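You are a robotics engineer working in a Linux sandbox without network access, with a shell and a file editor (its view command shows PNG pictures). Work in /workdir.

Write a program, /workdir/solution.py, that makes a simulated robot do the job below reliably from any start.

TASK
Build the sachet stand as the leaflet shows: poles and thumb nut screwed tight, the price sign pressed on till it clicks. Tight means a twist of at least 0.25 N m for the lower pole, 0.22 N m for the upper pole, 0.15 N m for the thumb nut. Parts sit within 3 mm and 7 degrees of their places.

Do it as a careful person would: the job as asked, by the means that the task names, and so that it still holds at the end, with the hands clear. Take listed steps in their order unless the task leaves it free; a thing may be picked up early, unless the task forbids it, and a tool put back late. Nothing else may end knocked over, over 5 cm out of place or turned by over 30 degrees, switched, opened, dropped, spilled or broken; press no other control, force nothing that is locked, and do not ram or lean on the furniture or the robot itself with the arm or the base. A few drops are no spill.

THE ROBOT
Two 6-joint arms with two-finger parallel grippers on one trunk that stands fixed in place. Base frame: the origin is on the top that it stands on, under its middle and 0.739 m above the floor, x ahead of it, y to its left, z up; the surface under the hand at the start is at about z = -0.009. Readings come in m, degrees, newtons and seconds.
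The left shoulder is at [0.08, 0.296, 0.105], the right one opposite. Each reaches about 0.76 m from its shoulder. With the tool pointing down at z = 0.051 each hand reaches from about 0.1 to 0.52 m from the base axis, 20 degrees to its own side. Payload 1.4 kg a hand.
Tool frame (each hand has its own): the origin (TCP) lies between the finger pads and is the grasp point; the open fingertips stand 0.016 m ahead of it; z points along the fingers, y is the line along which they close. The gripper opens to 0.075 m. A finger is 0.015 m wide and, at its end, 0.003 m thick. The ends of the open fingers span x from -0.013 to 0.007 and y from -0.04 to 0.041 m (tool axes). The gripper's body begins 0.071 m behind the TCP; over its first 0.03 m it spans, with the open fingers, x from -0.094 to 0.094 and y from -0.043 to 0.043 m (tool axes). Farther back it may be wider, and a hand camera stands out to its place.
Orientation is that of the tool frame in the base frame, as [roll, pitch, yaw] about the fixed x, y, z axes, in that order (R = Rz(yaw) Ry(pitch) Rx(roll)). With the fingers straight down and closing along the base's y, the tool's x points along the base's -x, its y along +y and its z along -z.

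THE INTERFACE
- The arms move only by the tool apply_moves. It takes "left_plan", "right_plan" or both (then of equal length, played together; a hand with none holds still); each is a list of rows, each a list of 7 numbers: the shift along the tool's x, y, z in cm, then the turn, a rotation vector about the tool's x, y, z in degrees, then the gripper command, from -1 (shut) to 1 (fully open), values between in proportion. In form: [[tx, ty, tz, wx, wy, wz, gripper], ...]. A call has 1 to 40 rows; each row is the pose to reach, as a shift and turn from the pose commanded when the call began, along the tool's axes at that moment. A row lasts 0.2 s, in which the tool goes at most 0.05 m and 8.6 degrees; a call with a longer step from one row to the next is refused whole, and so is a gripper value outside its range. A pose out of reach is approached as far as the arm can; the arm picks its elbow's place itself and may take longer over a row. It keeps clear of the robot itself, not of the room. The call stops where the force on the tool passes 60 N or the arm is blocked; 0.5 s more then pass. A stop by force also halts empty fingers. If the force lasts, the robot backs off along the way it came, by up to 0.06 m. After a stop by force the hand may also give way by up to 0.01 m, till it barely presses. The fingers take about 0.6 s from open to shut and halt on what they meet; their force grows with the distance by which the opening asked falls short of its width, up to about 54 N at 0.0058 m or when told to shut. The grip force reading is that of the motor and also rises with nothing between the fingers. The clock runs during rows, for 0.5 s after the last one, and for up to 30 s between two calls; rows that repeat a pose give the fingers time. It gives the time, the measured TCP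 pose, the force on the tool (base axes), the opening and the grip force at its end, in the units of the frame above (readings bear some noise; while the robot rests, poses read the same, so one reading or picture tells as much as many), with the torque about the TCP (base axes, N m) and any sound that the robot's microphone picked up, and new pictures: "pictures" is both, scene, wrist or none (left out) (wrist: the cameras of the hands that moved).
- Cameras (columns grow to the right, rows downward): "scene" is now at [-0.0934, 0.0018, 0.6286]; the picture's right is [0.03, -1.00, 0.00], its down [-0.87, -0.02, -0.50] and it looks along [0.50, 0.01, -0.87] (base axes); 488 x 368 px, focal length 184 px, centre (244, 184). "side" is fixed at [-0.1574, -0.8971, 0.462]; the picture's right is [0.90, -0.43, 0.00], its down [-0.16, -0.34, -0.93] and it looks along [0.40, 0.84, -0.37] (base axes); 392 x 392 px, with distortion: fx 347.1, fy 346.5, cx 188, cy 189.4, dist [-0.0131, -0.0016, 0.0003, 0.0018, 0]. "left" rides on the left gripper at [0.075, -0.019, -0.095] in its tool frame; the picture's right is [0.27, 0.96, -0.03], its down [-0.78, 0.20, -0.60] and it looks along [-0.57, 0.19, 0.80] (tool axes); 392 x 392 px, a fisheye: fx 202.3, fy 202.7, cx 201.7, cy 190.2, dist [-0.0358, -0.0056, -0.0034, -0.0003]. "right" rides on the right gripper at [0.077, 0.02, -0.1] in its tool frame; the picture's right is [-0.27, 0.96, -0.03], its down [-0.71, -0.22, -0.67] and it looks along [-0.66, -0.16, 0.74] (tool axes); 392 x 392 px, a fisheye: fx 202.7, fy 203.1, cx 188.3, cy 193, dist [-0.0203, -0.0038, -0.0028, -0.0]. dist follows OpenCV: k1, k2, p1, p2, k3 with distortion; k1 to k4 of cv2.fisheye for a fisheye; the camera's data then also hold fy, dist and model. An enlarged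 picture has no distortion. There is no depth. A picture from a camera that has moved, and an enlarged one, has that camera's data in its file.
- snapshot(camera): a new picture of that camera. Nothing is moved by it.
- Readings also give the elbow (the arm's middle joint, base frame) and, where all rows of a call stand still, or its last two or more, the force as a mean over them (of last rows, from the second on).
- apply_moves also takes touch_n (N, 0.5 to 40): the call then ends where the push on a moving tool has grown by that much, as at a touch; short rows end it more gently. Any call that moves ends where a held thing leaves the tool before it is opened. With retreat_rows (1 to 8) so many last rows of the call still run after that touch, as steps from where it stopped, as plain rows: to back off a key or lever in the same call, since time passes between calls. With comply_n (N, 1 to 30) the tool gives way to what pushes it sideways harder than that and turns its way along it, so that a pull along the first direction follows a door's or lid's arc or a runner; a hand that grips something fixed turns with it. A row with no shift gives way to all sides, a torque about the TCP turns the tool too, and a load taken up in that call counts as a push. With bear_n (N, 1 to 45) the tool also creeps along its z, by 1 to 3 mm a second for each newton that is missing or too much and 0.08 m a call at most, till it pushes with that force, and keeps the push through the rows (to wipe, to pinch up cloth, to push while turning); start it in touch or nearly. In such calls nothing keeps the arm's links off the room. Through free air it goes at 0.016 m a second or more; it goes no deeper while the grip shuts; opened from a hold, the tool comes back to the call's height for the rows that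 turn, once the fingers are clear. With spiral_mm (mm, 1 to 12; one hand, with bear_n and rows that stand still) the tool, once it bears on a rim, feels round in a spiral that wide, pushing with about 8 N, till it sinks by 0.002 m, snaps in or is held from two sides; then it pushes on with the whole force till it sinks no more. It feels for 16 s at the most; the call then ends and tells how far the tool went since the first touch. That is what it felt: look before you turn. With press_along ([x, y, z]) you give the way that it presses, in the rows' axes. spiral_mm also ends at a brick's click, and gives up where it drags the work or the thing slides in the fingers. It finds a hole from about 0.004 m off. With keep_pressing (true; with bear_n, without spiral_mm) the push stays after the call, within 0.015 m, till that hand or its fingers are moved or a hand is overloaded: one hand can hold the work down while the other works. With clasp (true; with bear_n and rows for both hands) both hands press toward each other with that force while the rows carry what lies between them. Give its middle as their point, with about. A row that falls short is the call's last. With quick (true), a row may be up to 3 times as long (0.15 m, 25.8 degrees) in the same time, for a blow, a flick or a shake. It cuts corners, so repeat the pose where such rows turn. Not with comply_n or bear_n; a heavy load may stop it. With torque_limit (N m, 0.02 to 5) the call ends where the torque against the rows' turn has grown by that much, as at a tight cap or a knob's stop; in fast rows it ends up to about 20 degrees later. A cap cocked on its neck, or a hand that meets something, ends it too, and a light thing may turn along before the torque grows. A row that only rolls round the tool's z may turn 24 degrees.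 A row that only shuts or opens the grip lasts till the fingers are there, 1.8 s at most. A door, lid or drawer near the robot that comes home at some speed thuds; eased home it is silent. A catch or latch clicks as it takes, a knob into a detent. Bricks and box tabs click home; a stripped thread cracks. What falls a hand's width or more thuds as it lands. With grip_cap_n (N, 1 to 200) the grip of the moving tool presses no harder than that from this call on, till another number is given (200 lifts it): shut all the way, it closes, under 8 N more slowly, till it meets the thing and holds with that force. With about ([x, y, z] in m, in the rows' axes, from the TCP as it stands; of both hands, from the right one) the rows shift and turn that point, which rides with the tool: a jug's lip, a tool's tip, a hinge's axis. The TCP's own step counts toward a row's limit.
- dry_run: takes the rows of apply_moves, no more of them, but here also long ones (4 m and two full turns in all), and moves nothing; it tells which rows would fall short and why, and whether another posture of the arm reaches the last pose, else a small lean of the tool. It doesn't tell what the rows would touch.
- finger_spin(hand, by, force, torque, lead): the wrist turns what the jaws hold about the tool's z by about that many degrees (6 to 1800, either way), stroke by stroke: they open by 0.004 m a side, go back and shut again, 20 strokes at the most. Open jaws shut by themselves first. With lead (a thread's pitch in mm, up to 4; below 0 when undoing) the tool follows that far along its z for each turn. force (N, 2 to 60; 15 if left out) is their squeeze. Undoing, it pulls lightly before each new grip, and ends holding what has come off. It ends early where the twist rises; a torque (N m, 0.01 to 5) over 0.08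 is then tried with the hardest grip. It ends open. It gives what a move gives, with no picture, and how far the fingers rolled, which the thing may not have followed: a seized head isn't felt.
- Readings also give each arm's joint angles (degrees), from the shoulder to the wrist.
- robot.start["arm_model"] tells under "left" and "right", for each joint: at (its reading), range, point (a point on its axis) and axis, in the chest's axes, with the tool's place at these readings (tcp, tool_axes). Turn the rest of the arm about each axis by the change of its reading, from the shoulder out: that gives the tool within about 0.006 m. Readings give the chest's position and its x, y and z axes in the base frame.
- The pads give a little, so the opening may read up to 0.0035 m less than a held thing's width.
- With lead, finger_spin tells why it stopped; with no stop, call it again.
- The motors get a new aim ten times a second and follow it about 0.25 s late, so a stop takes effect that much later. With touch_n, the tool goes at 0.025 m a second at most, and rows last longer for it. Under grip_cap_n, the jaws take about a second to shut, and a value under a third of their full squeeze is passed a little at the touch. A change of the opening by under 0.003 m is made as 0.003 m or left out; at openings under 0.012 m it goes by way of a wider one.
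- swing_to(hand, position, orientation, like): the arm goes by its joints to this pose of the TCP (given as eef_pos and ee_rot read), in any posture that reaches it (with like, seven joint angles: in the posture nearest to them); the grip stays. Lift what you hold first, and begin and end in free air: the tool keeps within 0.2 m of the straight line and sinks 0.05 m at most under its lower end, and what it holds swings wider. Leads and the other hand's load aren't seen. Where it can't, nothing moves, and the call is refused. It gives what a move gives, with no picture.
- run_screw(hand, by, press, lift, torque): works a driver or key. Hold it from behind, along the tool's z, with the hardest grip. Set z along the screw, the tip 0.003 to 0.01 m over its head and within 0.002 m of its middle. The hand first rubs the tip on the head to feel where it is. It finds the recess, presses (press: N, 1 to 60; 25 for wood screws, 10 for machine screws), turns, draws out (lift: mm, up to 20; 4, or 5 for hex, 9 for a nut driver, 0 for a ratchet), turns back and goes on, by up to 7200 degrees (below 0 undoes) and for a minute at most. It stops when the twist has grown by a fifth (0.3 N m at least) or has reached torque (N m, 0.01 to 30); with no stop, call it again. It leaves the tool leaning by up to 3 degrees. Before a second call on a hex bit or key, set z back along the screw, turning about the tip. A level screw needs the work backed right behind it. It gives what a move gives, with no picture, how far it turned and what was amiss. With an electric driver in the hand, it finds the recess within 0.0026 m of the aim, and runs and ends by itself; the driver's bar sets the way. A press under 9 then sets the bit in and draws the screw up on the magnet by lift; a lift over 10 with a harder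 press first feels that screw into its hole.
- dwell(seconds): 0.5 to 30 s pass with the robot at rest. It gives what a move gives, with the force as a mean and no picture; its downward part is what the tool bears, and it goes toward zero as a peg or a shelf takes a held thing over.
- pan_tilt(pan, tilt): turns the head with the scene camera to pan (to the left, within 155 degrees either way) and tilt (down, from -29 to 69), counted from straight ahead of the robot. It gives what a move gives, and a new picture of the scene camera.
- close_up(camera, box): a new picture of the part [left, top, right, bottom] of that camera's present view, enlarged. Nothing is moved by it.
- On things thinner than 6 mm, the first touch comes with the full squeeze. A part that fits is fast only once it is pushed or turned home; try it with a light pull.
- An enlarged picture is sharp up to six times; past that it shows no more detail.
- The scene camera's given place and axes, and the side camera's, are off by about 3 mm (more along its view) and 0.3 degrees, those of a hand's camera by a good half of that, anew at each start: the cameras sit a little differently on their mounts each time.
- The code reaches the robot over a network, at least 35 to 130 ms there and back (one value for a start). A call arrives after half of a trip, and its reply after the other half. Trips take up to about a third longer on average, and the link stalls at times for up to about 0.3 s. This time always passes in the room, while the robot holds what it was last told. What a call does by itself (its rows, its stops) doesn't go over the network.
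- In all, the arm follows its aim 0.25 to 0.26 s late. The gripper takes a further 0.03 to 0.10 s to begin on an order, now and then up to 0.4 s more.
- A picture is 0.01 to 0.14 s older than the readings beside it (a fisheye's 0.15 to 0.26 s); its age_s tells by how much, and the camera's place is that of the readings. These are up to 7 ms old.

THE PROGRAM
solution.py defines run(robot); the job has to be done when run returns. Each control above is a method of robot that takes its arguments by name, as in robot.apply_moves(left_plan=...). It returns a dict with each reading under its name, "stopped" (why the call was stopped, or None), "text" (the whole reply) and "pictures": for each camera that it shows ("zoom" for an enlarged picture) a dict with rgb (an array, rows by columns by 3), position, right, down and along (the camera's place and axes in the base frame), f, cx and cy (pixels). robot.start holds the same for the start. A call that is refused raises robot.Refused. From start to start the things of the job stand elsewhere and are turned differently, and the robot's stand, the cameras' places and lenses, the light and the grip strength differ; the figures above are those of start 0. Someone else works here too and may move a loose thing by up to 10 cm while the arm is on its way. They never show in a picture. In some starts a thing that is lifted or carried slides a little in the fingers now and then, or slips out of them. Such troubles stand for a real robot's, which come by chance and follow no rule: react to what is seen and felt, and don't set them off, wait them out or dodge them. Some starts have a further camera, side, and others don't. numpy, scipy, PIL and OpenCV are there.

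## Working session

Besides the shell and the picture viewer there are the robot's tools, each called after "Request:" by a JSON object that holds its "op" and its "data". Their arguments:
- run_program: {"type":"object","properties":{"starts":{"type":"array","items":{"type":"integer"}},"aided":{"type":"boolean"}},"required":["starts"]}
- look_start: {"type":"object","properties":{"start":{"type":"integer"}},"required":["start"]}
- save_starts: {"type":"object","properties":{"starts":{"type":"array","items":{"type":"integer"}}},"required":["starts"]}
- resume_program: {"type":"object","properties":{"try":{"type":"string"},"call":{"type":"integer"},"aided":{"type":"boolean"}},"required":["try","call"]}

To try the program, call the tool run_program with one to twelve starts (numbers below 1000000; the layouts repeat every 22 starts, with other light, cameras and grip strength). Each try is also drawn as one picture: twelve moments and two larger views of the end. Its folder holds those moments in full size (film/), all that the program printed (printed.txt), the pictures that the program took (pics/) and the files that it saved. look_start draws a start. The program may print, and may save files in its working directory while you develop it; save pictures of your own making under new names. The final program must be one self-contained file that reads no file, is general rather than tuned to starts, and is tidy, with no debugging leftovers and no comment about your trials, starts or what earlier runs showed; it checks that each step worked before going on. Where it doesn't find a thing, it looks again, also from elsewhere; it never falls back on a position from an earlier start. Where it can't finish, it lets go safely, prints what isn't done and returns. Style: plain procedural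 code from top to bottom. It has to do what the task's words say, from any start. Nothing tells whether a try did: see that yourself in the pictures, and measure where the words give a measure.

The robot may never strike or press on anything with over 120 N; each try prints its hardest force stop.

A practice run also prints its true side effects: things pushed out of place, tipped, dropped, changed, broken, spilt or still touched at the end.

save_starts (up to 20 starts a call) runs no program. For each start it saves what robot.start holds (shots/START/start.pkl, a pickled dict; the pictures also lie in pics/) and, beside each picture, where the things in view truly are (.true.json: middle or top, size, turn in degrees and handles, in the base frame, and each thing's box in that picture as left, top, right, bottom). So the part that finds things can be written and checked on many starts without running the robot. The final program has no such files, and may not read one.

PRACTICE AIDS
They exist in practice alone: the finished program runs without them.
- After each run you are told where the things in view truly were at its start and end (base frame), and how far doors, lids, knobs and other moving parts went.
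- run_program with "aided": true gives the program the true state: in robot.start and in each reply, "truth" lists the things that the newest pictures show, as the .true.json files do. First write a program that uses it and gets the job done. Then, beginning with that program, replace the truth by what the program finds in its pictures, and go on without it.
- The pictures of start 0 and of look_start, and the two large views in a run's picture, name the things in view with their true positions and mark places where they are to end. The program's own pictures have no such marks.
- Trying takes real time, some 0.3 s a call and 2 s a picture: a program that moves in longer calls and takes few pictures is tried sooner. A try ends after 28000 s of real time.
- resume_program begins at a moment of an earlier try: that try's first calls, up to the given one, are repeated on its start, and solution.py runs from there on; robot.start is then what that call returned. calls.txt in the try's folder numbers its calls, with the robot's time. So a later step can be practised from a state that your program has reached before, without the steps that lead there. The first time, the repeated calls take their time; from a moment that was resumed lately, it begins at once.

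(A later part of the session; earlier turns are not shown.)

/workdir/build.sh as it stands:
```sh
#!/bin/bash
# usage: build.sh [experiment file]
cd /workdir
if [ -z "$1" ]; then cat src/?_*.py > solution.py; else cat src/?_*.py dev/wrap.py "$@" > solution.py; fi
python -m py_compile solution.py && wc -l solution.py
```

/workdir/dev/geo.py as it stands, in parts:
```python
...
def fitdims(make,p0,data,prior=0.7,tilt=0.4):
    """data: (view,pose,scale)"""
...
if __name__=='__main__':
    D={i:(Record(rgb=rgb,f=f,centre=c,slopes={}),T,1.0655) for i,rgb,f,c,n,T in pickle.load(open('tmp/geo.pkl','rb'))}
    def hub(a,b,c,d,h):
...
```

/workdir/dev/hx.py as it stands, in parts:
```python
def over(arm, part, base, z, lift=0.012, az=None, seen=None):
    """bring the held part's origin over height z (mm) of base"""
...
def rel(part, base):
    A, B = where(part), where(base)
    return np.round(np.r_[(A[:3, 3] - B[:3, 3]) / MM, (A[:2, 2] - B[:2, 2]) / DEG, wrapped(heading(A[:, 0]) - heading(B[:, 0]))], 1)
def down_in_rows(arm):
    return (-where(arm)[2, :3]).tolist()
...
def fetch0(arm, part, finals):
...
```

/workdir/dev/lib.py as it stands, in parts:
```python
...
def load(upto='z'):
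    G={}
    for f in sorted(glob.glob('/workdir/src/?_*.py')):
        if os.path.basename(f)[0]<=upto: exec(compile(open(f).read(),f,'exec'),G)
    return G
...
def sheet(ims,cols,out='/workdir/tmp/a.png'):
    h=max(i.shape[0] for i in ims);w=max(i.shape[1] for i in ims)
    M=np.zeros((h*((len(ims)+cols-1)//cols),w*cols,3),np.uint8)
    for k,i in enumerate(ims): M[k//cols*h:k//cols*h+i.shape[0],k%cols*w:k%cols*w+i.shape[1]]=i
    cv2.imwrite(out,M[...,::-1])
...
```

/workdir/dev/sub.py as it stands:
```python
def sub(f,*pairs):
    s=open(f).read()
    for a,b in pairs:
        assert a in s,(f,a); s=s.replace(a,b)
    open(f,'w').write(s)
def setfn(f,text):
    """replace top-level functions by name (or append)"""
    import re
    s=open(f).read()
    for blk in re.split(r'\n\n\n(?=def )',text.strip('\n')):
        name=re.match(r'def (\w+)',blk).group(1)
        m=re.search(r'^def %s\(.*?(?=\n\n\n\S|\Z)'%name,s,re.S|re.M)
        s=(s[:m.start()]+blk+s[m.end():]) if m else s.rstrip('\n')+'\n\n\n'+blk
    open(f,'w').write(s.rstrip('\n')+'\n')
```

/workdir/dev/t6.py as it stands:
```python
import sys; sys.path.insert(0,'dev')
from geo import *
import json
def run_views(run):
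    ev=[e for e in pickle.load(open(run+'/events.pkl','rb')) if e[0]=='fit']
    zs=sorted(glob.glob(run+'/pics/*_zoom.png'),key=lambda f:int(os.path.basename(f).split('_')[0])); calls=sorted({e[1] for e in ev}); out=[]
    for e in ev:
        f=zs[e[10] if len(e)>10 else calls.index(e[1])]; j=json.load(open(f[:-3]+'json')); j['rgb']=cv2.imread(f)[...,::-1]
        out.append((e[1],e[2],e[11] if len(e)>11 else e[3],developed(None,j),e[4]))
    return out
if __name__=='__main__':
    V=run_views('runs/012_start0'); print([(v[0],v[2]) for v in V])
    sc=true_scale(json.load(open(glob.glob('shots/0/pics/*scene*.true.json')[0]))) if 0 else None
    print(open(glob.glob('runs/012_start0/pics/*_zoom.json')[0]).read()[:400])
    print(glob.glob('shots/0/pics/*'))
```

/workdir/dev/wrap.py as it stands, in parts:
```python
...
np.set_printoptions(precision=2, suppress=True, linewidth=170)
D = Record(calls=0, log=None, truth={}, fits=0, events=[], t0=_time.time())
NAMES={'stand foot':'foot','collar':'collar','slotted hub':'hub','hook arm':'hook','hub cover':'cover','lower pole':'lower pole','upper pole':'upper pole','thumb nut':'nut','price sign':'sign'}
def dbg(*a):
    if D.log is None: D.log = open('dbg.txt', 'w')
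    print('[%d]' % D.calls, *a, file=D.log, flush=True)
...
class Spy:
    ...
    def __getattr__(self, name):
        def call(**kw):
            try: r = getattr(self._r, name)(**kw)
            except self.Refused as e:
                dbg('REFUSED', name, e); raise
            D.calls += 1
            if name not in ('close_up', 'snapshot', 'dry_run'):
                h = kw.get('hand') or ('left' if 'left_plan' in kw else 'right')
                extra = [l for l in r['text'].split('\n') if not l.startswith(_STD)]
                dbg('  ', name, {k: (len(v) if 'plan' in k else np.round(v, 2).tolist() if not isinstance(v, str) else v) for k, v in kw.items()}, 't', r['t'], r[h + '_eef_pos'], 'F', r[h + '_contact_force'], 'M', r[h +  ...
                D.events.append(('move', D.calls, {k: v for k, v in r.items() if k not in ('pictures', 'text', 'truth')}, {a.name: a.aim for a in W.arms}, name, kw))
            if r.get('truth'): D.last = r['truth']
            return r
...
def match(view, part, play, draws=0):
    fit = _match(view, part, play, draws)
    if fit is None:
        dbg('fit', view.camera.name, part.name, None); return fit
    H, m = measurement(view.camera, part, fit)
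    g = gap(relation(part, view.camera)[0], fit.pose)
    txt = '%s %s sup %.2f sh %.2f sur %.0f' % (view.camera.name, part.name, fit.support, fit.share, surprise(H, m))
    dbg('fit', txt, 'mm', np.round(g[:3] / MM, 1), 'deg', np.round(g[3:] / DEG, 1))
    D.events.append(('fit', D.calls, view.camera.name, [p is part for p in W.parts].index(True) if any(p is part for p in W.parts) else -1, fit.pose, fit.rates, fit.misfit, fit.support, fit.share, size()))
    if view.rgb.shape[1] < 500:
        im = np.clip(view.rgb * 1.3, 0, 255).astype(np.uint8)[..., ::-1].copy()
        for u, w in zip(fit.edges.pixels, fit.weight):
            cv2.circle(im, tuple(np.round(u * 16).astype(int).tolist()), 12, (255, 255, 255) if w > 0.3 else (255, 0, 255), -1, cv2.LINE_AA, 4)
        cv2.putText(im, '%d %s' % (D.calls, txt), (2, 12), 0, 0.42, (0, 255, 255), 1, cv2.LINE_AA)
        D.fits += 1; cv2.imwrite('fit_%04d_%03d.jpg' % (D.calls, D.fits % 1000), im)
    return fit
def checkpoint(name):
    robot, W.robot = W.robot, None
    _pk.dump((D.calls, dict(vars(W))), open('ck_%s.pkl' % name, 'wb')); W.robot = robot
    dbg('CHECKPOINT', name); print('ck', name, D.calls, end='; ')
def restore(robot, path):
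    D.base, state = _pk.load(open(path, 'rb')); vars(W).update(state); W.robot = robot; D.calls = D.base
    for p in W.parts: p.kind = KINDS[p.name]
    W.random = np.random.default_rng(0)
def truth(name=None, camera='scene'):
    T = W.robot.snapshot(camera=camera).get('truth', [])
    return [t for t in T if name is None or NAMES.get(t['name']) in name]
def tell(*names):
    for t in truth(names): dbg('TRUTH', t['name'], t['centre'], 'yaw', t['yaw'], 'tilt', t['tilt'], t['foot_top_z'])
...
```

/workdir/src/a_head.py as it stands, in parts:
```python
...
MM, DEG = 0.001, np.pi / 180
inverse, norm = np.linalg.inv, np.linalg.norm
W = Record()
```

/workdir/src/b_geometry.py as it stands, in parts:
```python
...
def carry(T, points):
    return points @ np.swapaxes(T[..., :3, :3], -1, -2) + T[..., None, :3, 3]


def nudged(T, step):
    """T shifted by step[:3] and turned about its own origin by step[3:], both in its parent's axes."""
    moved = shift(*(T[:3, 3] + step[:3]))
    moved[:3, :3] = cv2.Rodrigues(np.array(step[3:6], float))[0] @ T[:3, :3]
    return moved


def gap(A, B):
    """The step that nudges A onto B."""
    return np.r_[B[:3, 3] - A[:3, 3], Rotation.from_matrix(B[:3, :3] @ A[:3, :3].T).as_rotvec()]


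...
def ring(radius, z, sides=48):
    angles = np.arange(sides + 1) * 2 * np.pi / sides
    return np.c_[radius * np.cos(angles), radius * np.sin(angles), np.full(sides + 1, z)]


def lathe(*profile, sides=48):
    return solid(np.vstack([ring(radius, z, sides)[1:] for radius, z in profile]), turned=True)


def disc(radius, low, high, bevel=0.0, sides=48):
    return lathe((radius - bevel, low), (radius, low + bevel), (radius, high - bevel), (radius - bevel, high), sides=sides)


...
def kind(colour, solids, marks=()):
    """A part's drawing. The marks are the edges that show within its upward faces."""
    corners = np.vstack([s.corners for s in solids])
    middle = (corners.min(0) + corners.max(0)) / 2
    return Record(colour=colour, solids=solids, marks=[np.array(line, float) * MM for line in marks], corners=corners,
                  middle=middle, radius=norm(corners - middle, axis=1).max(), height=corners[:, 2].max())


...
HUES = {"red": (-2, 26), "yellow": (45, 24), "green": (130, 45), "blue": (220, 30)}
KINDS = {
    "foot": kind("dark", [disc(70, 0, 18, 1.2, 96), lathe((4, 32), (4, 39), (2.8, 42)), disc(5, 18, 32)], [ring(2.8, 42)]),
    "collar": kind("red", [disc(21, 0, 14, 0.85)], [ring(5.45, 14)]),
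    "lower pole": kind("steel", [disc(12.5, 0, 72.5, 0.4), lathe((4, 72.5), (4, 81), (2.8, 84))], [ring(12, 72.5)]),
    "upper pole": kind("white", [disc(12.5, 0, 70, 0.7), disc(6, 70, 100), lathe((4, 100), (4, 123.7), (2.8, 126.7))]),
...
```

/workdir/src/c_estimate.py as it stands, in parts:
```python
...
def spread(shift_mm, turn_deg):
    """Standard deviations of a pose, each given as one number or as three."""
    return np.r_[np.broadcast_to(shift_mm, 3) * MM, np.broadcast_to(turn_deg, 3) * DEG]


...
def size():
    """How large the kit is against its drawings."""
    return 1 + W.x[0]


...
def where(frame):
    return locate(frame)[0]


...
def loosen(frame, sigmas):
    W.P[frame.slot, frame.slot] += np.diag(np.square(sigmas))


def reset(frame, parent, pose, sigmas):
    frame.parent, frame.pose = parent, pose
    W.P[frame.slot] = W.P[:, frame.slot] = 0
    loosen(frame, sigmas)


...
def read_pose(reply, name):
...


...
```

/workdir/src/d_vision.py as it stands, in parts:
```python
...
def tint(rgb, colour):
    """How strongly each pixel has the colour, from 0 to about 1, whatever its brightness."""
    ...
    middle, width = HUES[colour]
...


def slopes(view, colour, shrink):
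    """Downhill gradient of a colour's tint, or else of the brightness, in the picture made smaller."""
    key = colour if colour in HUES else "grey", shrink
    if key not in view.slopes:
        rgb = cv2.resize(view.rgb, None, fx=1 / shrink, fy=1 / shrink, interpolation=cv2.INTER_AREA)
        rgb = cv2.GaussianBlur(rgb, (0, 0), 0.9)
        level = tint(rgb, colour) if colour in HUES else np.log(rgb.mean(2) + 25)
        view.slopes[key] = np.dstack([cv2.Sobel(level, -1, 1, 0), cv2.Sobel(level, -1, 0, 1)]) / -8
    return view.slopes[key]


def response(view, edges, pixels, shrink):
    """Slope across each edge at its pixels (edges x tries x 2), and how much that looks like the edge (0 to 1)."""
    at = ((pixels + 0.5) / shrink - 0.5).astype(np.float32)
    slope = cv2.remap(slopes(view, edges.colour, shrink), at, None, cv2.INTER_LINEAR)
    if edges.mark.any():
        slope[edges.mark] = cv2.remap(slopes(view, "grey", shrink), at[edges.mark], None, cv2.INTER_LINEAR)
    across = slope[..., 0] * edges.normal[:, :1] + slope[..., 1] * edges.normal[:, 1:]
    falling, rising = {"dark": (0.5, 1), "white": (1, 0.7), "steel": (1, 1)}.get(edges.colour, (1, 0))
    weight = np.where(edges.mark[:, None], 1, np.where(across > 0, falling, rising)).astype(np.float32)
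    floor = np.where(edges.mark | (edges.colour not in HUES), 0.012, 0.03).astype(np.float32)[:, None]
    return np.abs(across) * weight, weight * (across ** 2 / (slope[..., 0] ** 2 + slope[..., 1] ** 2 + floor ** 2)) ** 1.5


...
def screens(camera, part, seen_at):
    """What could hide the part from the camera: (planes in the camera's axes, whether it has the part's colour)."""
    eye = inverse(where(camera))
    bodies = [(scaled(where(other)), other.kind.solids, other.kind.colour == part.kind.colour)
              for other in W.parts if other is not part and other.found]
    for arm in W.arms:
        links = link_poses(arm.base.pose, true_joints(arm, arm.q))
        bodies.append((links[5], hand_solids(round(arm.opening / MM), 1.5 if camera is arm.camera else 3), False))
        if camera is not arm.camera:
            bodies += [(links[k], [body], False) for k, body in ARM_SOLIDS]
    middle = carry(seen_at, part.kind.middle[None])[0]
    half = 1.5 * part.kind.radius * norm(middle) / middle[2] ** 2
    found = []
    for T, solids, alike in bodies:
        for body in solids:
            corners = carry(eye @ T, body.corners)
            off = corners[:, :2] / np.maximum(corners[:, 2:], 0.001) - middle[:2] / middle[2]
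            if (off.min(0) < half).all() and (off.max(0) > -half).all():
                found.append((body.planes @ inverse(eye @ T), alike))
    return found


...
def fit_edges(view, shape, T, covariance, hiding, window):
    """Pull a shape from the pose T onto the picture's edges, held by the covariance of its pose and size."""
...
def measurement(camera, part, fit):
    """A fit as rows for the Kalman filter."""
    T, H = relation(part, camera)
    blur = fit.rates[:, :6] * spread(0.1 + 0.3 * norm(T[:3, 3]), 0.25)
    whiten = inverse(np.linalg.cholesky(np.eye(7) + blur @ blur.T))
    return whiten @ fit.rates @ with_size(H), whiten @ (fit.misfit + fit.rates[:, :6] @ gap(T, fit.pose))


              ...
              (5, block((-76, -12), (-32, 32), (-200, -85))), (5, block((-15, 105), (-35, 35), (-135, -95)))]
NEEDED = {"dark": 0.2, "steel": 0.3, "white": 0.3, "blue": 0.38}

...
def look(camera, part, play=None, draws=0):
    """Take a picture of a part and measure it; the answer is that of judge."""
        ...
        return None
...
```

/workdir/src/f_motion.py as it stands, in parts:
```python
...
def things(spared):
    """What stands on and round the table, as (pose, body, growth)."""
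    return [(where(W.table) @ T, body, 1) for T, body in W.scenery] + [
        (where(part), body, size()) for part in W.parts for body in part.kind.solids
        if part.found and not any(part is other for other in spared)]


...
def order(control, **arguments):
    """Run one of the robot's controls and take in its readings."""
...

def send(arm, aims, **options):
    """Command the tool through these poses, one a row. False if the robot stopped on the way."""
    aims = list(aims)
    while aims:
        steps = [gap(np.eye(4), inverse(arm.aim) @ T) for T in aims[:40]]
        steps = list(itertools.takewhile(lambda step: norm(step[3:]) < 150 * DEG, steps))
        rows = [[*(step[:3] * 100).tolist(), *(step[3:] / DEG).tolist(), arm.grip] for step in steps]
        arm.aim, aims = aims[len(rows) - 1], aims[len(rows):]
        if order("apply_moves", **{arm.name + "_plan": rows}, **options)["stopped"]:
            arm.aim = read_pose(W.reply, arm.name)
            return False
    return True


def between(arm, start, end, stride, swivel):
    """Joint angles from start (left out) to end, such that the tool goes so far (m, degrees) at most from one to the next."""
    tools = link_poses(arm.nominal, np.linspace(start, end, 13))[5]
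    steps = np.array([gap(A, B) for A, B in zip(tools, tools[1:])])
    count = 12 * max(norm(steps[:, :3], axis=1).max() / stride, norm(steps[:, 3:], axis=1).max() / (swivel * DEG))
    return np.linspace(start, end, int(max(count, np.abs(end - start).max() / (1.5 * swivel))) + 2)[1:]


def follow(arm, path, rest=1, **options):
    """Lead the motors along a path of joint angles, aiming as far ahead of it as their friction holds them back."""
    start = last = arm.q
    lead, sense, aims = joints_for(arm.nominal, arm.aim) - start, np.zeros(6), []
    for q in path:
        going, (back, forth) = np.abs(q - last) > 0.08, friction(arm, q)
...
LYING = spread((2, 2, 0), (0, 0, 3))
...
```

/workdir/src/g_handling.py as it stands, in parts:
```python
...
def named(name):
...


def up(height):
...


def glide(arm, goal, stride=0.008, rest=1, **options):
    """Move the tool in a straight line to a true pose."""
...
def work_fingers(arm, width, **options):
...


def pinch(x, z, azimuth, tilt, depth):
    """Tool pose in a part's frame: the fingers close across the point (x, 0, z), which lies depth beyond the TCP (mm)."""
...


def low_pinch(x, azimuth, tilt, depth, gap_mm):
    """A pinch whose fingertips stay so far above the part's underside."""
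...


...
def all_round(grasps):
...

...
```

View /workdir/tmp/a.png

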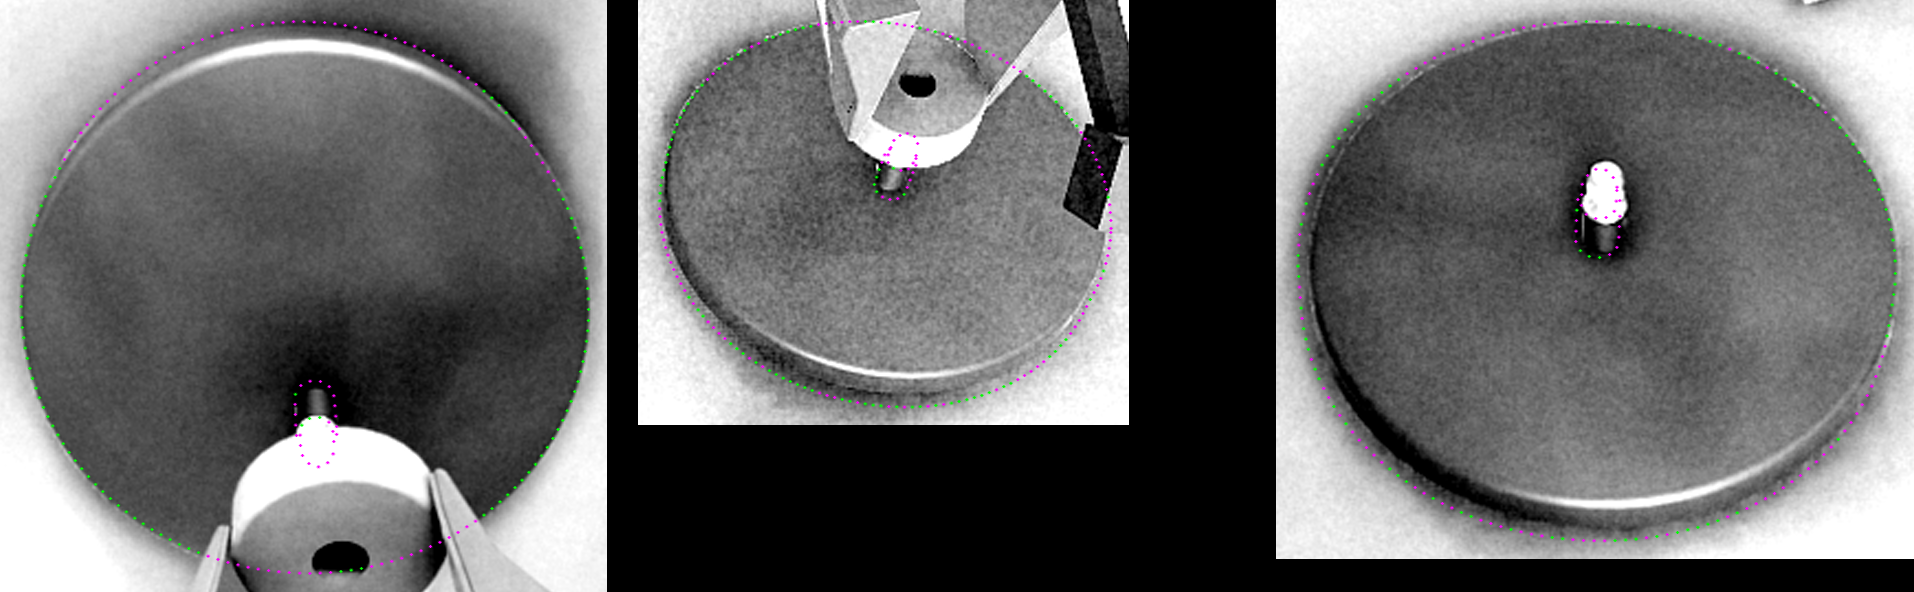

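```bash
cd /workdir && cat > tmp/x.py <<'E'
import sys; sys.path.insert(0,'dev')
from sub import *
setfn('src/d_vision.py','''
def slopes(view, colour, shrink):
    """Downhill gradient of a colour's tint, or else of the brightness without its soft shades, in the picture made smaller."""
    key = colour if colour in HUES else "grey", shrink
    if key not in view.slopes:
        rgb = cv2.resize(view.rgb, None, fx=1 / shrink, fy=1 / shrink, interpolation=cv2.INTER_AREA)
        rgb = cv2.GaussianBlur(rgb, (0, 0), 0.9)
        level = tint(rgb, colour) if colour in HUES else np.log(rgb.mean(2) + 25)
        slope = np.dstack([cv2.Sobel(level, -1, 1, 0), cv2.Sobel(level, -1, 0, 1)]) / -8
        if colour not in HUES:
            soft = cv2.GaussianBlur(slope, (0, 0), 3)
            slope -= np.clip(soft, np.minimum(slope, 0), np.maximum(slope, 0))
        view.slopes[key] = slope
    return view.slopes[key]
''')
sub('src/d_vision.py',('0.012, 0.03)','0.005, 0.03)'))
from t6 import *
V={v[0]:(v[3],v[4],0.9913) for v in run_views('runs/012_start0')}
D={i:(Record(rgb=rgb,f=f,centre=c,slopes={}),T,1.0667) for i,rgb,f,c,n,T in pickle.load(open('tmp/geo.pkl','rb'))}
data=[V[k] for k in (90,92,107,110,112)]+[D[k] for k in (18,19,20)]
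F=fitdims(lambda L,b,c,r,t,R:kind('steel',[lathe((R-c,0),(R,c),(R,L-b),(R-b,L)),lathe((r,L),(r,82),(t,84))],[ring(R-b,L),ring(t,84)]),[72.5,1,.7,4,2.8,12.5],data,prior=1.5,tilt=1.5)
ims=[]
for j in (1,2,7):
    v=data[j][0]; f=F[j]; k=1.3; im=cv2.cvtColor(cv2.resize(np.clip(norm(slopes(v,'grey',1),axis=2)*8000,0,255).astype(np.uint8),None,fx=k,fy=k),cv2.COLOR_GRAY2RGB)
    for u,w in zip(f.edges.pixels,f.weight): cv2.circle(im,tuple(np.round(((u+.5)*k-.5)*16).astype(int)),14,(0,200,0) if w>0.3 else (255,0,255),-1,cv2.LINE_AA,4)
    lo=np.maximum(f.edges.pixels.min(0)*k-20,0).astype(int); hi=(f.edges.pixels.max(0)*k+20).astype(int); ims.append(im[lo[1]:hi[1],lo[0]:hi[0]])
sheet(ims,3)
E
python tmp/x.py
```

```text
[73.65  1.09 -0.01  3.76  3.16 12.35] +- [0.08 0.06 0.31 0.05 0.05 0.05] [0.44 0.46 0.48 0.6  0.6  0.72 0.47 0.71]
```

View /workdir/tmp/a.png

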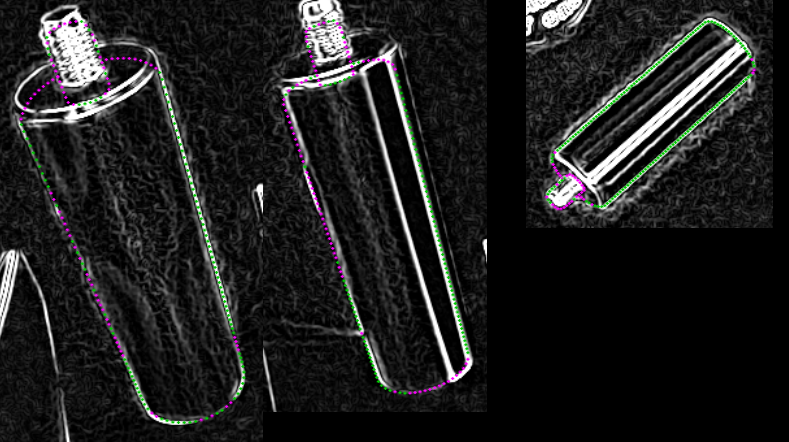

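```bash
cd /workdir && cat > tmp/x.py <<'E'
import sys; sys.path.insert(0,'dev')
from t6 import *
for s in (0,6,9):
    L=pickle.load(open('/workdir/runs/007_start%d/log.pkl'%s,'rb')); print([(t['name'][:7],t['size']) for t in L[0]['truth'] if 'pole' in t['name'] or 'foot' in t['name']])
V={v[0]:(v[3],v[4],0.9913) for v in run_views('runs/012_start0')}
D={i:(Record(rgb=rgb,f=f,centre=c,slopes={}),T,1.0667) for i,rgb,f,c,n,T in pickle.load(open('tmp/geo.pkl','rb'))}
data=[V[k] for k in (90,92,107,110,112)]+[D[k] for k in (18,19,20)]
make=lambda L,b,c,r,t,R,H:kind('steel',[lathe((R-c,0),(R,c),(R,L-b),(R-b,L)),lathe((r,L),(r,H-2),(t,H))],[ring(R-b,L),ring(t,H)])
p=[73,1,.5,3.8,3,12.5,84]; rng=np.random.default_rng(0); new=[]
for v,T,sc in data:
    W.x=np.array([sc-1]); fs=[fit_edges(v,make(*p),nudged(T,rng.normal(size=6)*spread((1,2,4),1)),np.diag(np.r_[spread(2,1.5),0]**2),[],5) for _ in range(40)]
    f=max(fs,key=lambda f:f.support); print(np.sort([f.support for f in fs])[::-5],gap(T,f.pose)/spread(1,1)); new.append((v,f.pose,sc))
data=new
F=fitdims(make,p,data,prior=1.5,tilt=1.5)
ims=[]
for j in (1,2,7):
    v=data[j][0]; f=F[j]; k=1.3; im=cv2.cvtColor(cv2.resize(np.clip(norm(slopes(v,'grey',1),axis=2)*5000,0,255).astype(np.uint8),None,fx=k,fy=k),cv2.COLOR_GRAY2RGB)
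    for u,w in zip(f.edges.pixels,f.weight): cv2.circle(im,tuple(np.round(((u+.5)*k-.5)*16).astype(int)),14,(0,200,0) if w>0.3 else (255,0,255),-1,cv2.LINE_AA,4)
    lo=np.maximum(f.edges.pixels.min(0)*k-20,0).astype(int); hi=(f.edges.pixels.max(0)*k+20).astype(int); ims.append(im[lo[1]:hi[1],lo[0]:hi[0]])
sheet(ims,3)
E
python tmp/x.py
```

```text
[('stand f', [0.139, 0.139, 0.042]), ('lower p', [0.025, 0.025, 0.083]), ('upper p', [0.025, 0.025, 0.126])]
[('stand f', [0.149, 0.149, 0.045]), ('lower p', [0.027, 0.027, 0.09]), ('upper p', [0.027, 0.027, 0.135])]
[('stand f', [0.133, 0.133, 0.04]), ('lower p', [0.024, 0.024, 0.08]), ('upper p', [0.024, 0.024, 0.12])]
[0.55 0.46 0.45 0.45 0.44 0.44 0.42 0.32] [-1.2  -0.24 -7.99 -1.62 -0.09 -0.53]
[0.52 0.47 0.46 0.46 0.45 0.44 0.37 0.33] [-0.44 -0.3  -7.09  0.04 -0.7  -1.12]
[0.52 0.5  0.49 0.47 0.43 0.41 0.4  0.38] [ 0.52  0.25  1.99 -1.24  2.62 -0.26]
[0.6  0.6  0.59 0.58 0.55 0.4  0.37 0.28] [ 0.23  1.05 -2.33  0.73  0.11  0.44]
[0.59 0.58 0.58 0.57 0.39 0.35 0.3  0.18] [-0.05  0.18 -1.54  0.11 -0.69 -2.57]
[0.71 0.71 0.7  0.7  0.69 0.61 0.51 0.32] [ 1.    1.17 -2.75 -0.73  1.4   0.58]
[0.52 0.46 0.44 0.43 0.41 0.4  0.37 0.32] [ 0.9  -2.74 13.83 -2.04  1.2   1.94]
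[0.74 0.73 0.73 0.72 0.71 0.68 0.61 0.6 ] [-1.83 -0.07  5.72 -0.05 -0.48  0.07]
[74.67  1.15  0.21  3.84  2.95 12.55 84.65] +- [0.23 0.06 0.1  0.05 0.04 0.06 0.26] [0.49 0.53 0.5  0.67 0.64 0.72 0.52 0.75]
```

View /workdir/tmp/a.png

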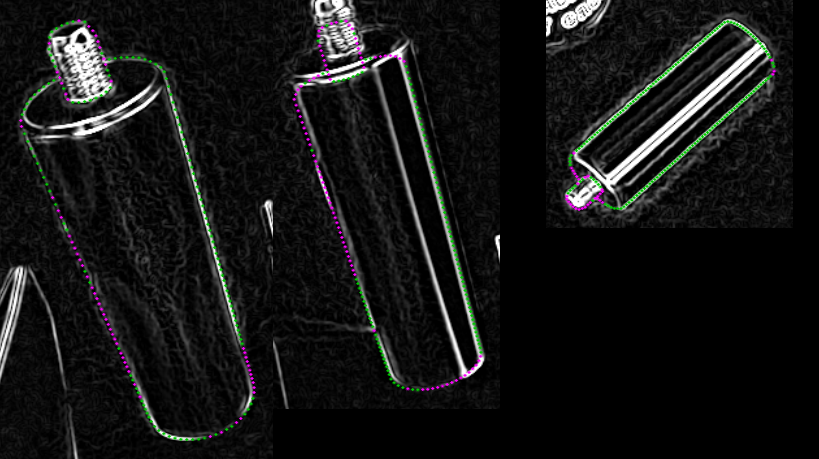

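```bash
cd /workdir && cat > tmp/x.py <<'E'
import sys; sys.path.insert(0,'dev')
from sub import *
setfn('src/b_geometry.py','''
def kind(colour, solids, marks=(), bulk=()):
    """A part's drawing. The marks are edges within its upward faces; the bulk takes room but shows no useful edges."""
    corners = np.vstack([s.corners for s in solids])
    middle = (corners.min(0) + corners.max(0)) / 2
    return Record(colour=colour, solids=solids, bodies=[*solids, *bulk], marks=[np.array(line, float) * MM for line in marks],
                  corners=corners, middle=middle, radius=norm(corners - middle, axis=1).max(), height=corners[:, 2].max())
''')
sub('src/b_geometry.py',
 ('kind("dark", [disc(70, 0, 18, 1.2, 96), lathe((4, 32), (4, 39), (2.8, 42)), disc(5, 18, 32)], [ring(2.8, 42)])','kind("white", [lathe((3.85, 32), (3.85, 40), (2.95, 42)), disc(5, 31.4, 32)], bulk=[disc(70, 0, 18), disc(5, 18, 32)])'),
 ('kind("steel", [disc(12.5, 0, 72.5, 0.4), lathe((4, 72.5), (4, 81), (2.8, 84))], [ring(12, 72.5)])','kind("steel", [lathe((12.5, 0), (12.5, 72.9), (11.4, 74)), lathe((3.85, 74), (3.85, 82), (2.95, 84))], [ring(11.4, 74)])'))
sub('src/d_vision.py',('other.kind.solids','other.kind.bodies'),('{"dark": (0.5, 1), "white": (1, 0.7)','{"white": (1, 0.5)'),('{"dark": 0.2, "steel"','{"steel"'),
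 ('''    blur = fit.rates[:, :6] * spread(0.1 + 0.3 * norm(T[:3, 3]), 0.25)
''','''    blur = fit.rates[:, :6] * spread(0.1 + 0.3 * norm(T[:3, 3]), 0.25)
    if part.kind.colour not in HUES:
        blur = np.c_[2 * blur, fit.rates[:, :3] @ carry(T, part.kind.middle[None])[0] * 0.02]
'''))
sub('src/f_motion.py',('for body in part.kind.solids','for body in part.kind.bodies'))
setfn('src/f_motion.py','''
def send(arm, aims, **options):
    """Command the tool through these poses, one a row where a row can go so far. False if the robot stopped on the way."""
    aims = list(aims)
    while aims:
        rows, row = [], np.zeros(6)
        while aims and len(rows) < 40 and norm(row[3:]) < 140 * DEG:
            step = gap(np.eye(4), inverse(arm.aim) @ aims[0]) - row
            excess = max(1, norm(step[:3]) / 0.045, norm(step[3:]) / (8 * DEG))
            row, aims = row + step / excess, aims if excess > 1 else aims[1:]
            rows.append([*(row[:3] * 100).tolist(), *(row[3:] / DEG).tolist(), arm.grip])
        arm.aim = arm.aim @ nudged(np.eye(4), row)
        stopped = order("apply_moves", **{arm.name + "_plan": rows}, **options)["stopped"]
        if stopped or "bear_n" in options or "comply_n" in options:
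            relax(arm)
        if stopped:
            return False
    return True


def relax(arm):
    """Command the pose that the tool has got to, so that it presses on nothing."""
    pose = read_pose(W.reply, arm.name)
    if "now the measured" not in W.reply["text"]:
        order("swing_to", hand=arm.name, position=W.reply[arm.name + "_eef_pos"], orientation=W.reply[arm.name + "_ee_rot"])
    arm.aim = pose
''')
sub('dev/wrap.py',("fit.support, fit.share, size()))","fit.support, fit.share, size(), D.zooms - 1, part.name))"),("D.calls += 1\n","D.calls += 1; D.zooms += name == 'close_up'\n"),("D = Record(calls=0,","D = Record(calls=0, zooms=0,"))
E
python tmp/x.py; grep -n "" runs/012_start0/calls.txt | sed -n '60,70p' | cut -c1-150
cat > dev/e2.py <<'E'
def experiment(robot):
    restore(robot,'/workdir/runs/010_start0/ck_cal.pkl'); arm = W.arms[1]; collar, foot, pole = named('collar'), named('foot'), named('lower pole')
    loosen(foot, spread((3,3,0),0)); loosen(pole, LYING); look(W.scene, foot); look(W.scene, pole, draws=8); look(W.scene, named('upper pole'))
    fetch0(arm, collar, all_round([low_pinch(0, 0, t, 10, 2.5) for t in (10, 20, 30)]))
    goal = over(arm, collar, foot, 42, lift=0.02)
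    for h in (-0.002,-0.006,-0.014,-0.022,-0.028):
        glide(arm, up(h) @ goal(), 0.002); dbg('REL', h, rel(collar, foot))
    work_fingers(arm, 0.06); reset(collar, foot, up(0.018 * size()), spread(0.3, 0.1)); collar.play = spread(0.3, 0.1)
    glide(arm, up(0.05) @ where(arm)); look(arm.camera, collar); look(arm.camera, foot); tell('collar', 'foot')
    checkpoint('collar')
    fetch0(arm, pole, all_round([pinch(0, 58, 0, 0, 3)]))
    goal = over(arm, pole, foot, 42, seen=[collar]); tell('lower pole', 'foot')
    checkpoint('pole_over')
    for h in (0,-0.003,-0.006,-0.009):
        glide(arm, up(h) @ goal(), 0.002); dbg('REL', h, rel(pole, foot))
    send(arm, [arm.aim] * 3, bear_n=6, spiral_mm=8, press_along=down_in_rows(arm)); dbg('REL', rel(pole, foot)); tell('lower pole', 'foot')
    checkpoint('pole_on')
    for k in range(4):
        order('finger_spin', hand=arm.name, by=400, force=15, torque=0.35, lead=2); dbg('REL', rel(pole, foot)); tell('lower pole', 'foot')
E
./build.sh dev/hx.py dev/e2.py
```

```text
60:60 73.8 s close_up
61:61 73.9 s close_up
62:62 78.3 s apply_moves
63:63 82.5 s apply_moves
64:64 82.6 s close_up
65:65 84.4 s apply_moves
66:66 84.5 s close_up
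67:67 86.6 s apply_moves
68:68 87.6 s apply_moves
69:69 89.3 s apply_moves
70:70 91.7 s apply_moves
1132 solution.py
```

Request:
{"op": "resume_program", "data": {"try": "010_start0", "call": 62, "aided": true}}

```text
start 0: the program ran to its end; ended at 367 s after 129 calls; force stops 0; side effects: the hand isn't clear of sachet low; picture: runs/013_start0/film.png
truly, at the start (base frame, m): stand foot middle [0.367, -0.145, 0.012], turned 101.0 degrees; collar middle [0.339, 0.037, -0.002], turned -59.0 degrees; slotted hub middle [0.352, 0.192, 0.002], turned -12.0 degrees; hook arm middle [0.099, 0.002, 0.004], turned 108.0 degrees; hook arm middle [0.166, -0.24, 0.004], turned -36.0 degrees; hook arm middle [0.249, -0.004, 0.004], turned -110.0 degrees; hook arm middle [0.221, 0.103, 0.004], turned -138.0 degrees; hook arm middle [0.139, -0.024, 0.004], turned -87.0 degrees; hook arm middle [0.466, 0.037, 0.004], turned -115.0 degrees; hub cover middle [0.413, -0.403, -0.005], turned 106.0 degrees; lower pole middle [0.209, -0.133, 0.004], turned -123.0 degrees; upper pole middle [0.492, -0.244, 0.054], turned -118.0 degrees; thumb nut middle [0.262, -0.29, -0.003], turned 159.0 degrees; price sign middle [0.176, -0.353, 0.008], turned 105.0 degrees; rosette middle [0.347, -0.512, 0.0], turned -44.0 degrees; rosette middle [0.428, -0.551, 0.0], turned -125.0 degrees
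truly, at the end (base frame, m): stand foot middle [0.367, -0.145, 0.012], turned 101.0 degrees; collar middle [0.366, -0.145, 0.016], turned -89.0 degrees; slotted hub middle [0.352, 0.192, 0.002], turned -12.0 degrees; hook arm middle [0.099, 0.002, 0.004], turned 108.0 degrees; hook arm middle [0.166, -0.24, 0.004], turned -36.0 degrees; hook arm middle [0.249, -0.004, 0.004], turned -110.0 degrees; hook arm middle [0.221, 0.103, 0.004], turned -138.0 degrees; hook arm middle [0.139, -0.024, 0.004], turned -87.0 degrees; hook arm middle [0.466, 0.037, 0.004], turned -115.0 degrees; hub cover middle [0.413, -0.403, -0.005], turned 106.0 degrees; lower pole middle [0.367, -0.145, 0.065], turned 51.0 degrees; upper pole middle [0.492, -0.244, 0.054], turned -118.0 degrees; thumb nut middle [0.262, -0.29, -0.003], turned 159.0 degrees; price sign middle [0.176, -0.353, 0.008], turned 105.0 degrees; sachet stand leaflet middle [0.618, -0.019, 0.122], turned -102.0 degrees; rosette middle [0.347, -0.512, 0.0], turned -44.0 degrees
ck collar 95; ck pole_over 176; ck pole_on 183; calls 191 real s 279
```

```bash
cd /workdir && cat > dv <<'E'
#!/bin/bash
# dv run from to [pattern]
f=$(ls -d /workdir/runs/$1*|head -1)/dbg.txt
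awk -v a=$2 -v b=$3 '{n=substr($1,2)+0; if ($1 ~ /^\[/) k=n; if (k>=a && k<=b) print}' $f | grep -E "${4:-.}" | sed -E "s/apply_moves \{'(l|r)[a-z]*_plan': /mv \1 /; s/  +/ /g; s/, /,/g; s/\[ /[/g; s/ \]/]/g; s/0\.([0-9])/.\1/g" | cut -c1-${5:-260}
E
chmod +x dv; ./dv 013 60 175 'fit|REL|TRUTH|transfer|direct|over|INH' 110; ./dv 013 85 90 apply;  ./dv 013 176 200 . 420
```

```text
[63] fit scene foot sup .52 sh 1.00 sur 6 mm [1.1 -2.8 1.5] deg [-.1 .2 .4]
[64] fit scene lower pole sup .76 sh 1.00 sur 0 mm [-.4 -0. .1] deg [0. -.1 -.1]
[65] fit scene upper pole sup .58 sh 1.00 sur 1 mm [-.2 .5 -.5] deg [-.3 .9 1.3]
[65] direct collar 4.986851841188418
[67] fit right collar sup .81 sh 1.00 sur 1 mm [-.7 1.4 -.6] deg [-0. 0. -0.]
[69] fit right collar sup .76 sh 1.00 sur 5 mm [-.2 1.7 .3] deg [-.3 0. 0.]
[73] fit right collar sup .71 sh .79 sur 0 mm [-.2 -.3 -.4] deg [.1 .2 -.2]
[73] INHAND [.53 -.05 .77 -.01 -.08 -.08]
[73] over 4.9846232600193945 17
[75] fit right collar sup .68 sh .79 sur 1 mm [0. .1 -.8] deg [.3 .3 -.2]
[76] fit right foot sup .47 sh .80 sur 0 mm [.1 -.6 -.2] deg [0. -.6 .5]
[77] fit scene collar sup .78 sh .52 sur 7 mm [.2 .1 -1.4] deg [-1.7 .3 -0.]
[78] fit scene foot sup .53 sh 1.00 sur 2 mm [-.1 .1 -0.] deg [-0. .1 .1]
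[79] REL [-.3 -.5 6.5 .1 -.1 169.9] [.52 .84 .83 .44 .49 4.2]
[80] fit right collar sup .68 sh .79 sur 1 mm [-0. -0. -.4] deg [.3 .4 -.3]
[81] fit right foot sup .61 sh .52 sur 1 mm [.5 -.2 -.2] deg [-0. -.1 .1]
[82] fit scene collar sup .75 sh .52 sur 8 mm [.3 .4 -1.5] deg [-1.7 .2 -0.]
[83] fit scene foot sup .51 sh .74 sur 1 mm [-.4 .4 -.2] deg [-0. -0. -.1]
[84] REL [1.1 -.6 46.8 0. -.1 169.7] [.44 .85 .86 .39 .42 4.04]
[85] fit right collar sup .67 sh .79 sur 1 mm [-0. -0. -.2] deg [-.2 .4 -.2]
[85] REL [1.1 -.6 46.8 -0. -.1 169.9]
[86] REL -.002 [.2 -.3 4.8 -.1 -.2 169.8]
[87] REL -.006 [.3 .2 35.6 -.3 -0. 170.]
[88] REL -.014 [-.2 .1 31.2 -.1 0. 17.2]
[89] REL -.022 [-.2 -.6 19.1 -0. .2 17.1]
[90] REL -.028 [0. -1. 19.1 -0. .1 170.]
[93] fit right collar sup .80 sh .94 sur 3 mm [-1.3 -1. -1.1] deg [.1 -.5 .2]
[94] fit right foot sup .48 sh 1.00 sur 6 mm [.1 1. .6] deg [.1 0. -0.]
[95] TRUTH stand foot [.367,-.145,.012] yaw 101.0 tilt 0 [-.009,.033]
[95] TRUTH collar [.366,-.145,.016] yaw -89.0 tilt 0 [.009,.023]
[95] direct lower pole -1.0
[95] transfer 3.6032919420217526 right -1.8369701987210297e-16 [.41 -.28 .01] 6.123233995736766e-17 .122986793
[97] fit right lower pole sup .53 sh 1.00 sur 5 mm [-0. .9 .2] deg [-.5 .2 .5]
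[99] fit right lower pole sup .49 sh 1.00 sur 1 mm [.3 .8 -.7] deg [-.2 .1 -.1]
[103] fit right lower pole sup .71 sh .60 sur 1 mm [.4 .5 -.3] deg [-.1 2.3 1.6]
[104] TRUTH lower pole [.209,-.131,.055] yaw -128.0 tilt 90 [.042,.068]
[106] fit right lower pole sup .56 sh .60 sur 1 mm [.3 .2 0.] deg [-.8 .5 -.1]
[107] fit scene lower pole sup .64 sh .55 sur 1 mm [.1 -.3 -0.] deg [-.1 -.1 -.1]
[113] fit right lower pole sup .61 sh 1.00 sur 7 mm [2.2 -.7 -1.9] deg [-.3 -.3 .4]
[114] TRUTH lower pole [.372,-.297,.004] yaw 113.0 tilt 90 [-.011,.018]
[114] direct lower pole -1.0
[114] transfer 4.076104054424014 right -.34202014332566855 [.38 .03 .01] 6.123233995736766e-17 .13758778572082
[116] fit right lower pole sup .69 sh 1.00 sur 3 mm [-.5 2. -.2] deg [-.5 .1 -.5]
[118] fit right lower pole sup .72 sh 1.00 sur 3 mm [-.6 1.1 -.5] deg [-.2 -0. -.1]
[123] fit right lower pole sup .71 sh .77 sur 0 mm [-0. .2 -.5] deg [-.6 -1. -2.1]
[124] TRUTH lower pole [.37,-.298,.051] yaw 108.0 tilt 89 [.036,.066]
[126] fit right lower pole sup .66 sh .76 sur 0 mm [-.1 .1 -.3] deg [-.1 -.1 -0.]
[127] fit scene lower pole sup .47 sh .40 sur 1 mm [.2 .7 .3] deg [0. .2 .2]
[133] fit right lower pole sup .66 sh 1.00 sur 1 mm [1.8 -.5 -.8] deg [-.3 .1 -.4]
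[134] TRUTH lower pole [.35,.004,.004] yaw 131.0 tilt 90 [-.012,.019]
[134] direct lower pole -1.0
[134] transfer 4.198388681553336 right -.6427876096865395 [.2 -.12 -0.] 1.0 .07716560363769531
[136] fit right lower pole sup .71 sh 1.00 sur 3 mm [1.4 .3 -.6] deg [-.2 .1 -.1]
[138] fit right lower pole sup .64 sh 1.00 sur 4 mm [1.2 0. -0.] deg [-.1 .2 0.]
[142] fit right lower pole sup .69 sh .86 sur 0 mm [-.6 -.3 -.2] deg [.1 .1 0.]
[143] TRUTH lower pole [.347,.001,.049] yaw 127.0 tilt 89 [.032,.066]
[145] fit right lower pole sup .68 sh .86 sur 0 mm [-0. -0. -.4] deg [.1 -0. .1]
[146] fit scene lower pole sup .62 sh .90 sur 1 mm [-.9 0. -.6] deg [.1 .3 -.3]
[152] fit right lower pole sup .58 sh 1.00 sur 1 mm [-.9 .2 -1.3] deg [-.6 -.3 -1.9]
[153] TRUTH lower pole [.202,-.119,.033] yaw -46.0 tilt 0 [-.009,.075]
[153] direct lower pole 4.98368586548128
[155] fit right lower pole sup .61 sh 1.00 sur 6 mm [-1.1 1.7 1.9] deg [.1 4.4 -5.1]
[157] fit right lower pole sup .61 sh 1.00 sur 0 mm [.2 -.2 .5] deg [-0. 0. -.1]
[162] fit right lower pole sup .86 sh .68 sur 0 mm [-.2 .4 1.] deg [-0. 0. -.1]
[162] INHAND [.25 .05 -.14 -.01 -.01 .13]
[162] over 4.170848525980231 24
[164] fit right lower pole sup .69 sh .70 sur 1 mm [.3 .1 .4] deg [-.1 .2 -.1]
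[165] fit right collar sup .73 sh .76 sur 2 mm [.4 -.4 -1.4] deg [.1 .3 -.2]
[166] fit scene lower pole sup .55 sh .47 sur 1 mm [0. -.4 -.5] deg [.3 -.1 -.1]
[167] fit scene collar sup .84 sh .81 sur 4 mm [.1 -.4 -.2] deg [0. -0. -.2]
[168] REL [-.7 -.1 53. -.1 .1 -120.] [.55 .8 .75 .4 .35 2.99]
[169] fit right lower pole sup .64 sh .70 sur 0 mm [.1 0. .6] deg [-.1 .3 -.3]
[170] fit right collar sup .77 sh .67 sur 2 mm [-.3 .6 -.6] deg [-0. .1 -.1]
[171] fit scene lower pole sup .69 sh .48 sur 2 mm [.7 .6 .7] deg [-0. -.3 -.5]
[172] fit scene collar sup .83 sh .79 sur 3 mm [-0. -.2 -.1] deg [0. 0. -.1]
[173] REL [0. -.3 46.3 -.1 .1 -119.7] [.43 .61 .66 .33 .29 2.75]
[174] fit right lower pole sup .65 sh .70 sur 0 mm [.1 -.1 .4] deg [-.1 .1 -.1]
[175] fit right collar sup .80 sh .62 sur 2 mm [.4 .3 -.5] deg [.1 0. 0.]
[175] REL [-.2 -.2 46. -0. .1 -119.6]
[86] mv r 5} t 10.0 [.3652,-.1552,.0506] F [.2,-.2,.5] M [.04,.03,.03] w .04 54.0
[87] mv r 4} t 101.4 [.3651,-.1545,.0454] F [-.1,-.8,.2] M [.03,.03,-.01] w .04 53.8
[88] mv r 6} t 103.2 [.3647,-.1546,.0411] F [.5,-.5,4.2] M [-.03,.04,.0] w .04 54.3
[89] mv r 7} t 105.2 [.3646,-.1554,.0291] F [.3,.5,2.0] M [.01,.03,.03] w .04 53.9
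[90] mv r 4} t 106.6 [.3651,-.1564,.0291] F [.4,-.2,9.5] M [.08,.07,.04] w .04 54.3
[176] TRUTH stand foot [.367,-.145,.012] yaw 101.0 tilt 0 [-.009,.033]
[176] TRUTH lower pole [.366,-.145,.079] yaw -179.0 tilt 0 [.037,.121]
[176] CHECKPOINT pole_over
[177] mv r 4} t 21.1 [.3635,-.1506,.0936] F [-.9,-.6,-.6] M [-.04,.03,.03] w .0238 53.1
[177] REL 0 [-1.4 .5 41.5 .3 -.1 -120.]
[178] mv r 3} t 211.3 [.3638,-.1511,.0933] F [.8,.7,3.4] M [-.03,.04,-.03] w .0238 53.8
[178] REL -.003 [-1.1 0. 41.3 .3 -.1 -120.]
[179] mv r 4} t 212.7 [.3637,-.1511,.0932] F [.8,-.5,8.8] M [-.06,.05,-.03] w .0238 54.1
[179] REL -.006 [-1.1 .1 41.2 .3 -.1 -120.]
[180] mv r 6} t 214.6 [.3628,-.15,.0931] F [.9,.1,1.4] M [-.1,.02,.03] w .0238 53.8
[180] REL -.009 [-1.3 .4 41.1 -0. -.2 -120.]
[181] mv r 3,'bear_n': 6,'spiral_mm': 8,'press_along': [-.0,.0,1.0]} t 231.3 [.3662,-.1527,.0883] F [3.8,1.0,1.0] M [-.1,1.22,.03] w .0239 53.5 the right tool went since the first touch: [.0019,-.0012,-.0044]
[182] swing_to {'hand': 'right','position': [.37,-.15,.09],'orientation': [-175.4,-2.3,91.9]} t 232.2 [.3654,-.1518,.0885] F [1.6,.4,2.7] M [-.15,.76,.05] w .0239 54.7
[182] REL [2.1 .9 36.9 -.9 -2.2 -12.7]
[183] TRUTH stand foot [.367,-.146,.012] yaw 101.0 tilt 0 [-.009,.033]
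[183] TRUTH lower pole [.367,-.146,.071] yaw -178.0 tilt 0 [.029,.112]
[183] CHECKPOINT pole_on
[184] finger_spin {'hand': 'right','by': 400,'force': 15,'torque': .35,'lead': 2} t 272.2 [.3675,-.1552,.0825] F [-1.4,-1.7,-1.1] M [-.01,.01,.02] w .0382 .1 fingers rolled: 40.0 strokes: 4
[184] REL [0. 1.5 28.5 -1. -2.4 31.1]
[185] TRUTH stand foot [.367,-.146,.012] yaw 101.0 tilt 0 [-.009,.033]
[185] TRUTH lower pole [.367,-.146,.069] yaw 152.0 tilt 0 [.028,.111]
[186] finger_spin {'hand': 'right','by': 400,'force': 15,'torque': .35,'lead': 2} t 304.5 [.3661,-.154,.0805] F [-2.5,-1.2,-.1] M [-.01,.05,.01] w .0383 .1 fingers rolled: 40.0 strokes: 4
[186] REL [-1.2 4.5 25.2 -1. -2.5 2.7]
[187] TRUTH stand foot [.367,-.145,.012] yaw 101.0 tilt 0 [-.009,.033]
[187] TRUTH lower pole [.367,-.145,.068] yaw 117.0 tilt 0 [.026,.11]
[188] finger_spin {'hand': 'right','by': 400,'force': 15,'torque': .35,'lead': 2} t 336.7 [.3669,-.1532,.0778] F [-1.1,-.3,-.7] M [-.05,-.02,-.01] w .0381 .0 fingers rolled: 40.0 strokes: 4
[188] REL [.6 4. 22.1 -.9 -2. -25.3]
[189] TRUTH stand foot [.367,-.145,.012] yaw 101.0 tilt 0 [-.009,.033]
[189] TRUTH lower pole [.367,-.145,.067] yaw 82.0 tilt 0 [.025,.108]
[190] finger_spin {'hand': 'right','by': 400,'force': 15,'torque': .35,'lead': 2} t 366.8 [.3698,-.1512,.0755] F [1.2,1.1,.0] M [-.05,.06,.06] w .0381 .1 fingers rolled: 40.0 strokes: 3
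[190] REL [4.2 4. 19.9 -.3 -1.3 -56.6]
[191] TRUTH stand foot [.367,-.145,.012] yaw 101.0 tilt 0 [-.009,.033]
[191] TRUTH lower pole [.367,-.145,.065] yaw 51.0 tilt 0 [.024,.107]
```

```bash
cd /workdir && sed -i 's#; s/0\\.(\[0-9\])/.\\1/g#; s/([^0-9])0\\.([0-9])/\\1.\\2/g#' dv && cat dv | tail -1 && cat > dev/e2.py <<'E'
def experiment(robot):
    restore(robot,'/workdir/runs/013_start0/ck_pole_on.pkl'); D.calls=191; arm = W.arms[1]; collar, foot, pole = named('collar'), named('foot'), named('lower pole')
    for k in range(3):
        order('finger_spin', hand=arm.name, by=400, force=15, torque=0.35, lead=1); dbg('REL', rel(pole, foot)); tell('lower pole', 'foot')
        dbg(W.reply['text'])
    dbg(truth(['lower pole','foot']))
E
./build.sh dev/hx.py dev/e2.py
```

```text
awk -v a=$2 -v b=$3 '{n=substr($1,2)+0; if ($1 ~ /^\[/) k=n; if (k>=a && k<=b) print}' $f | grep -E "${4:-.}" | sed -E "s/apply_moves \{'(l|r)[a-z]*_plan': /mv \1 /; s/  +/ /g; s/, /,/g; s/\[ /[/g; s/ \]/]/g; s/([^0-9])0\.([0-9])/\1.\2/g" | cut -c1-${5:-260}
1119 solution.py
```

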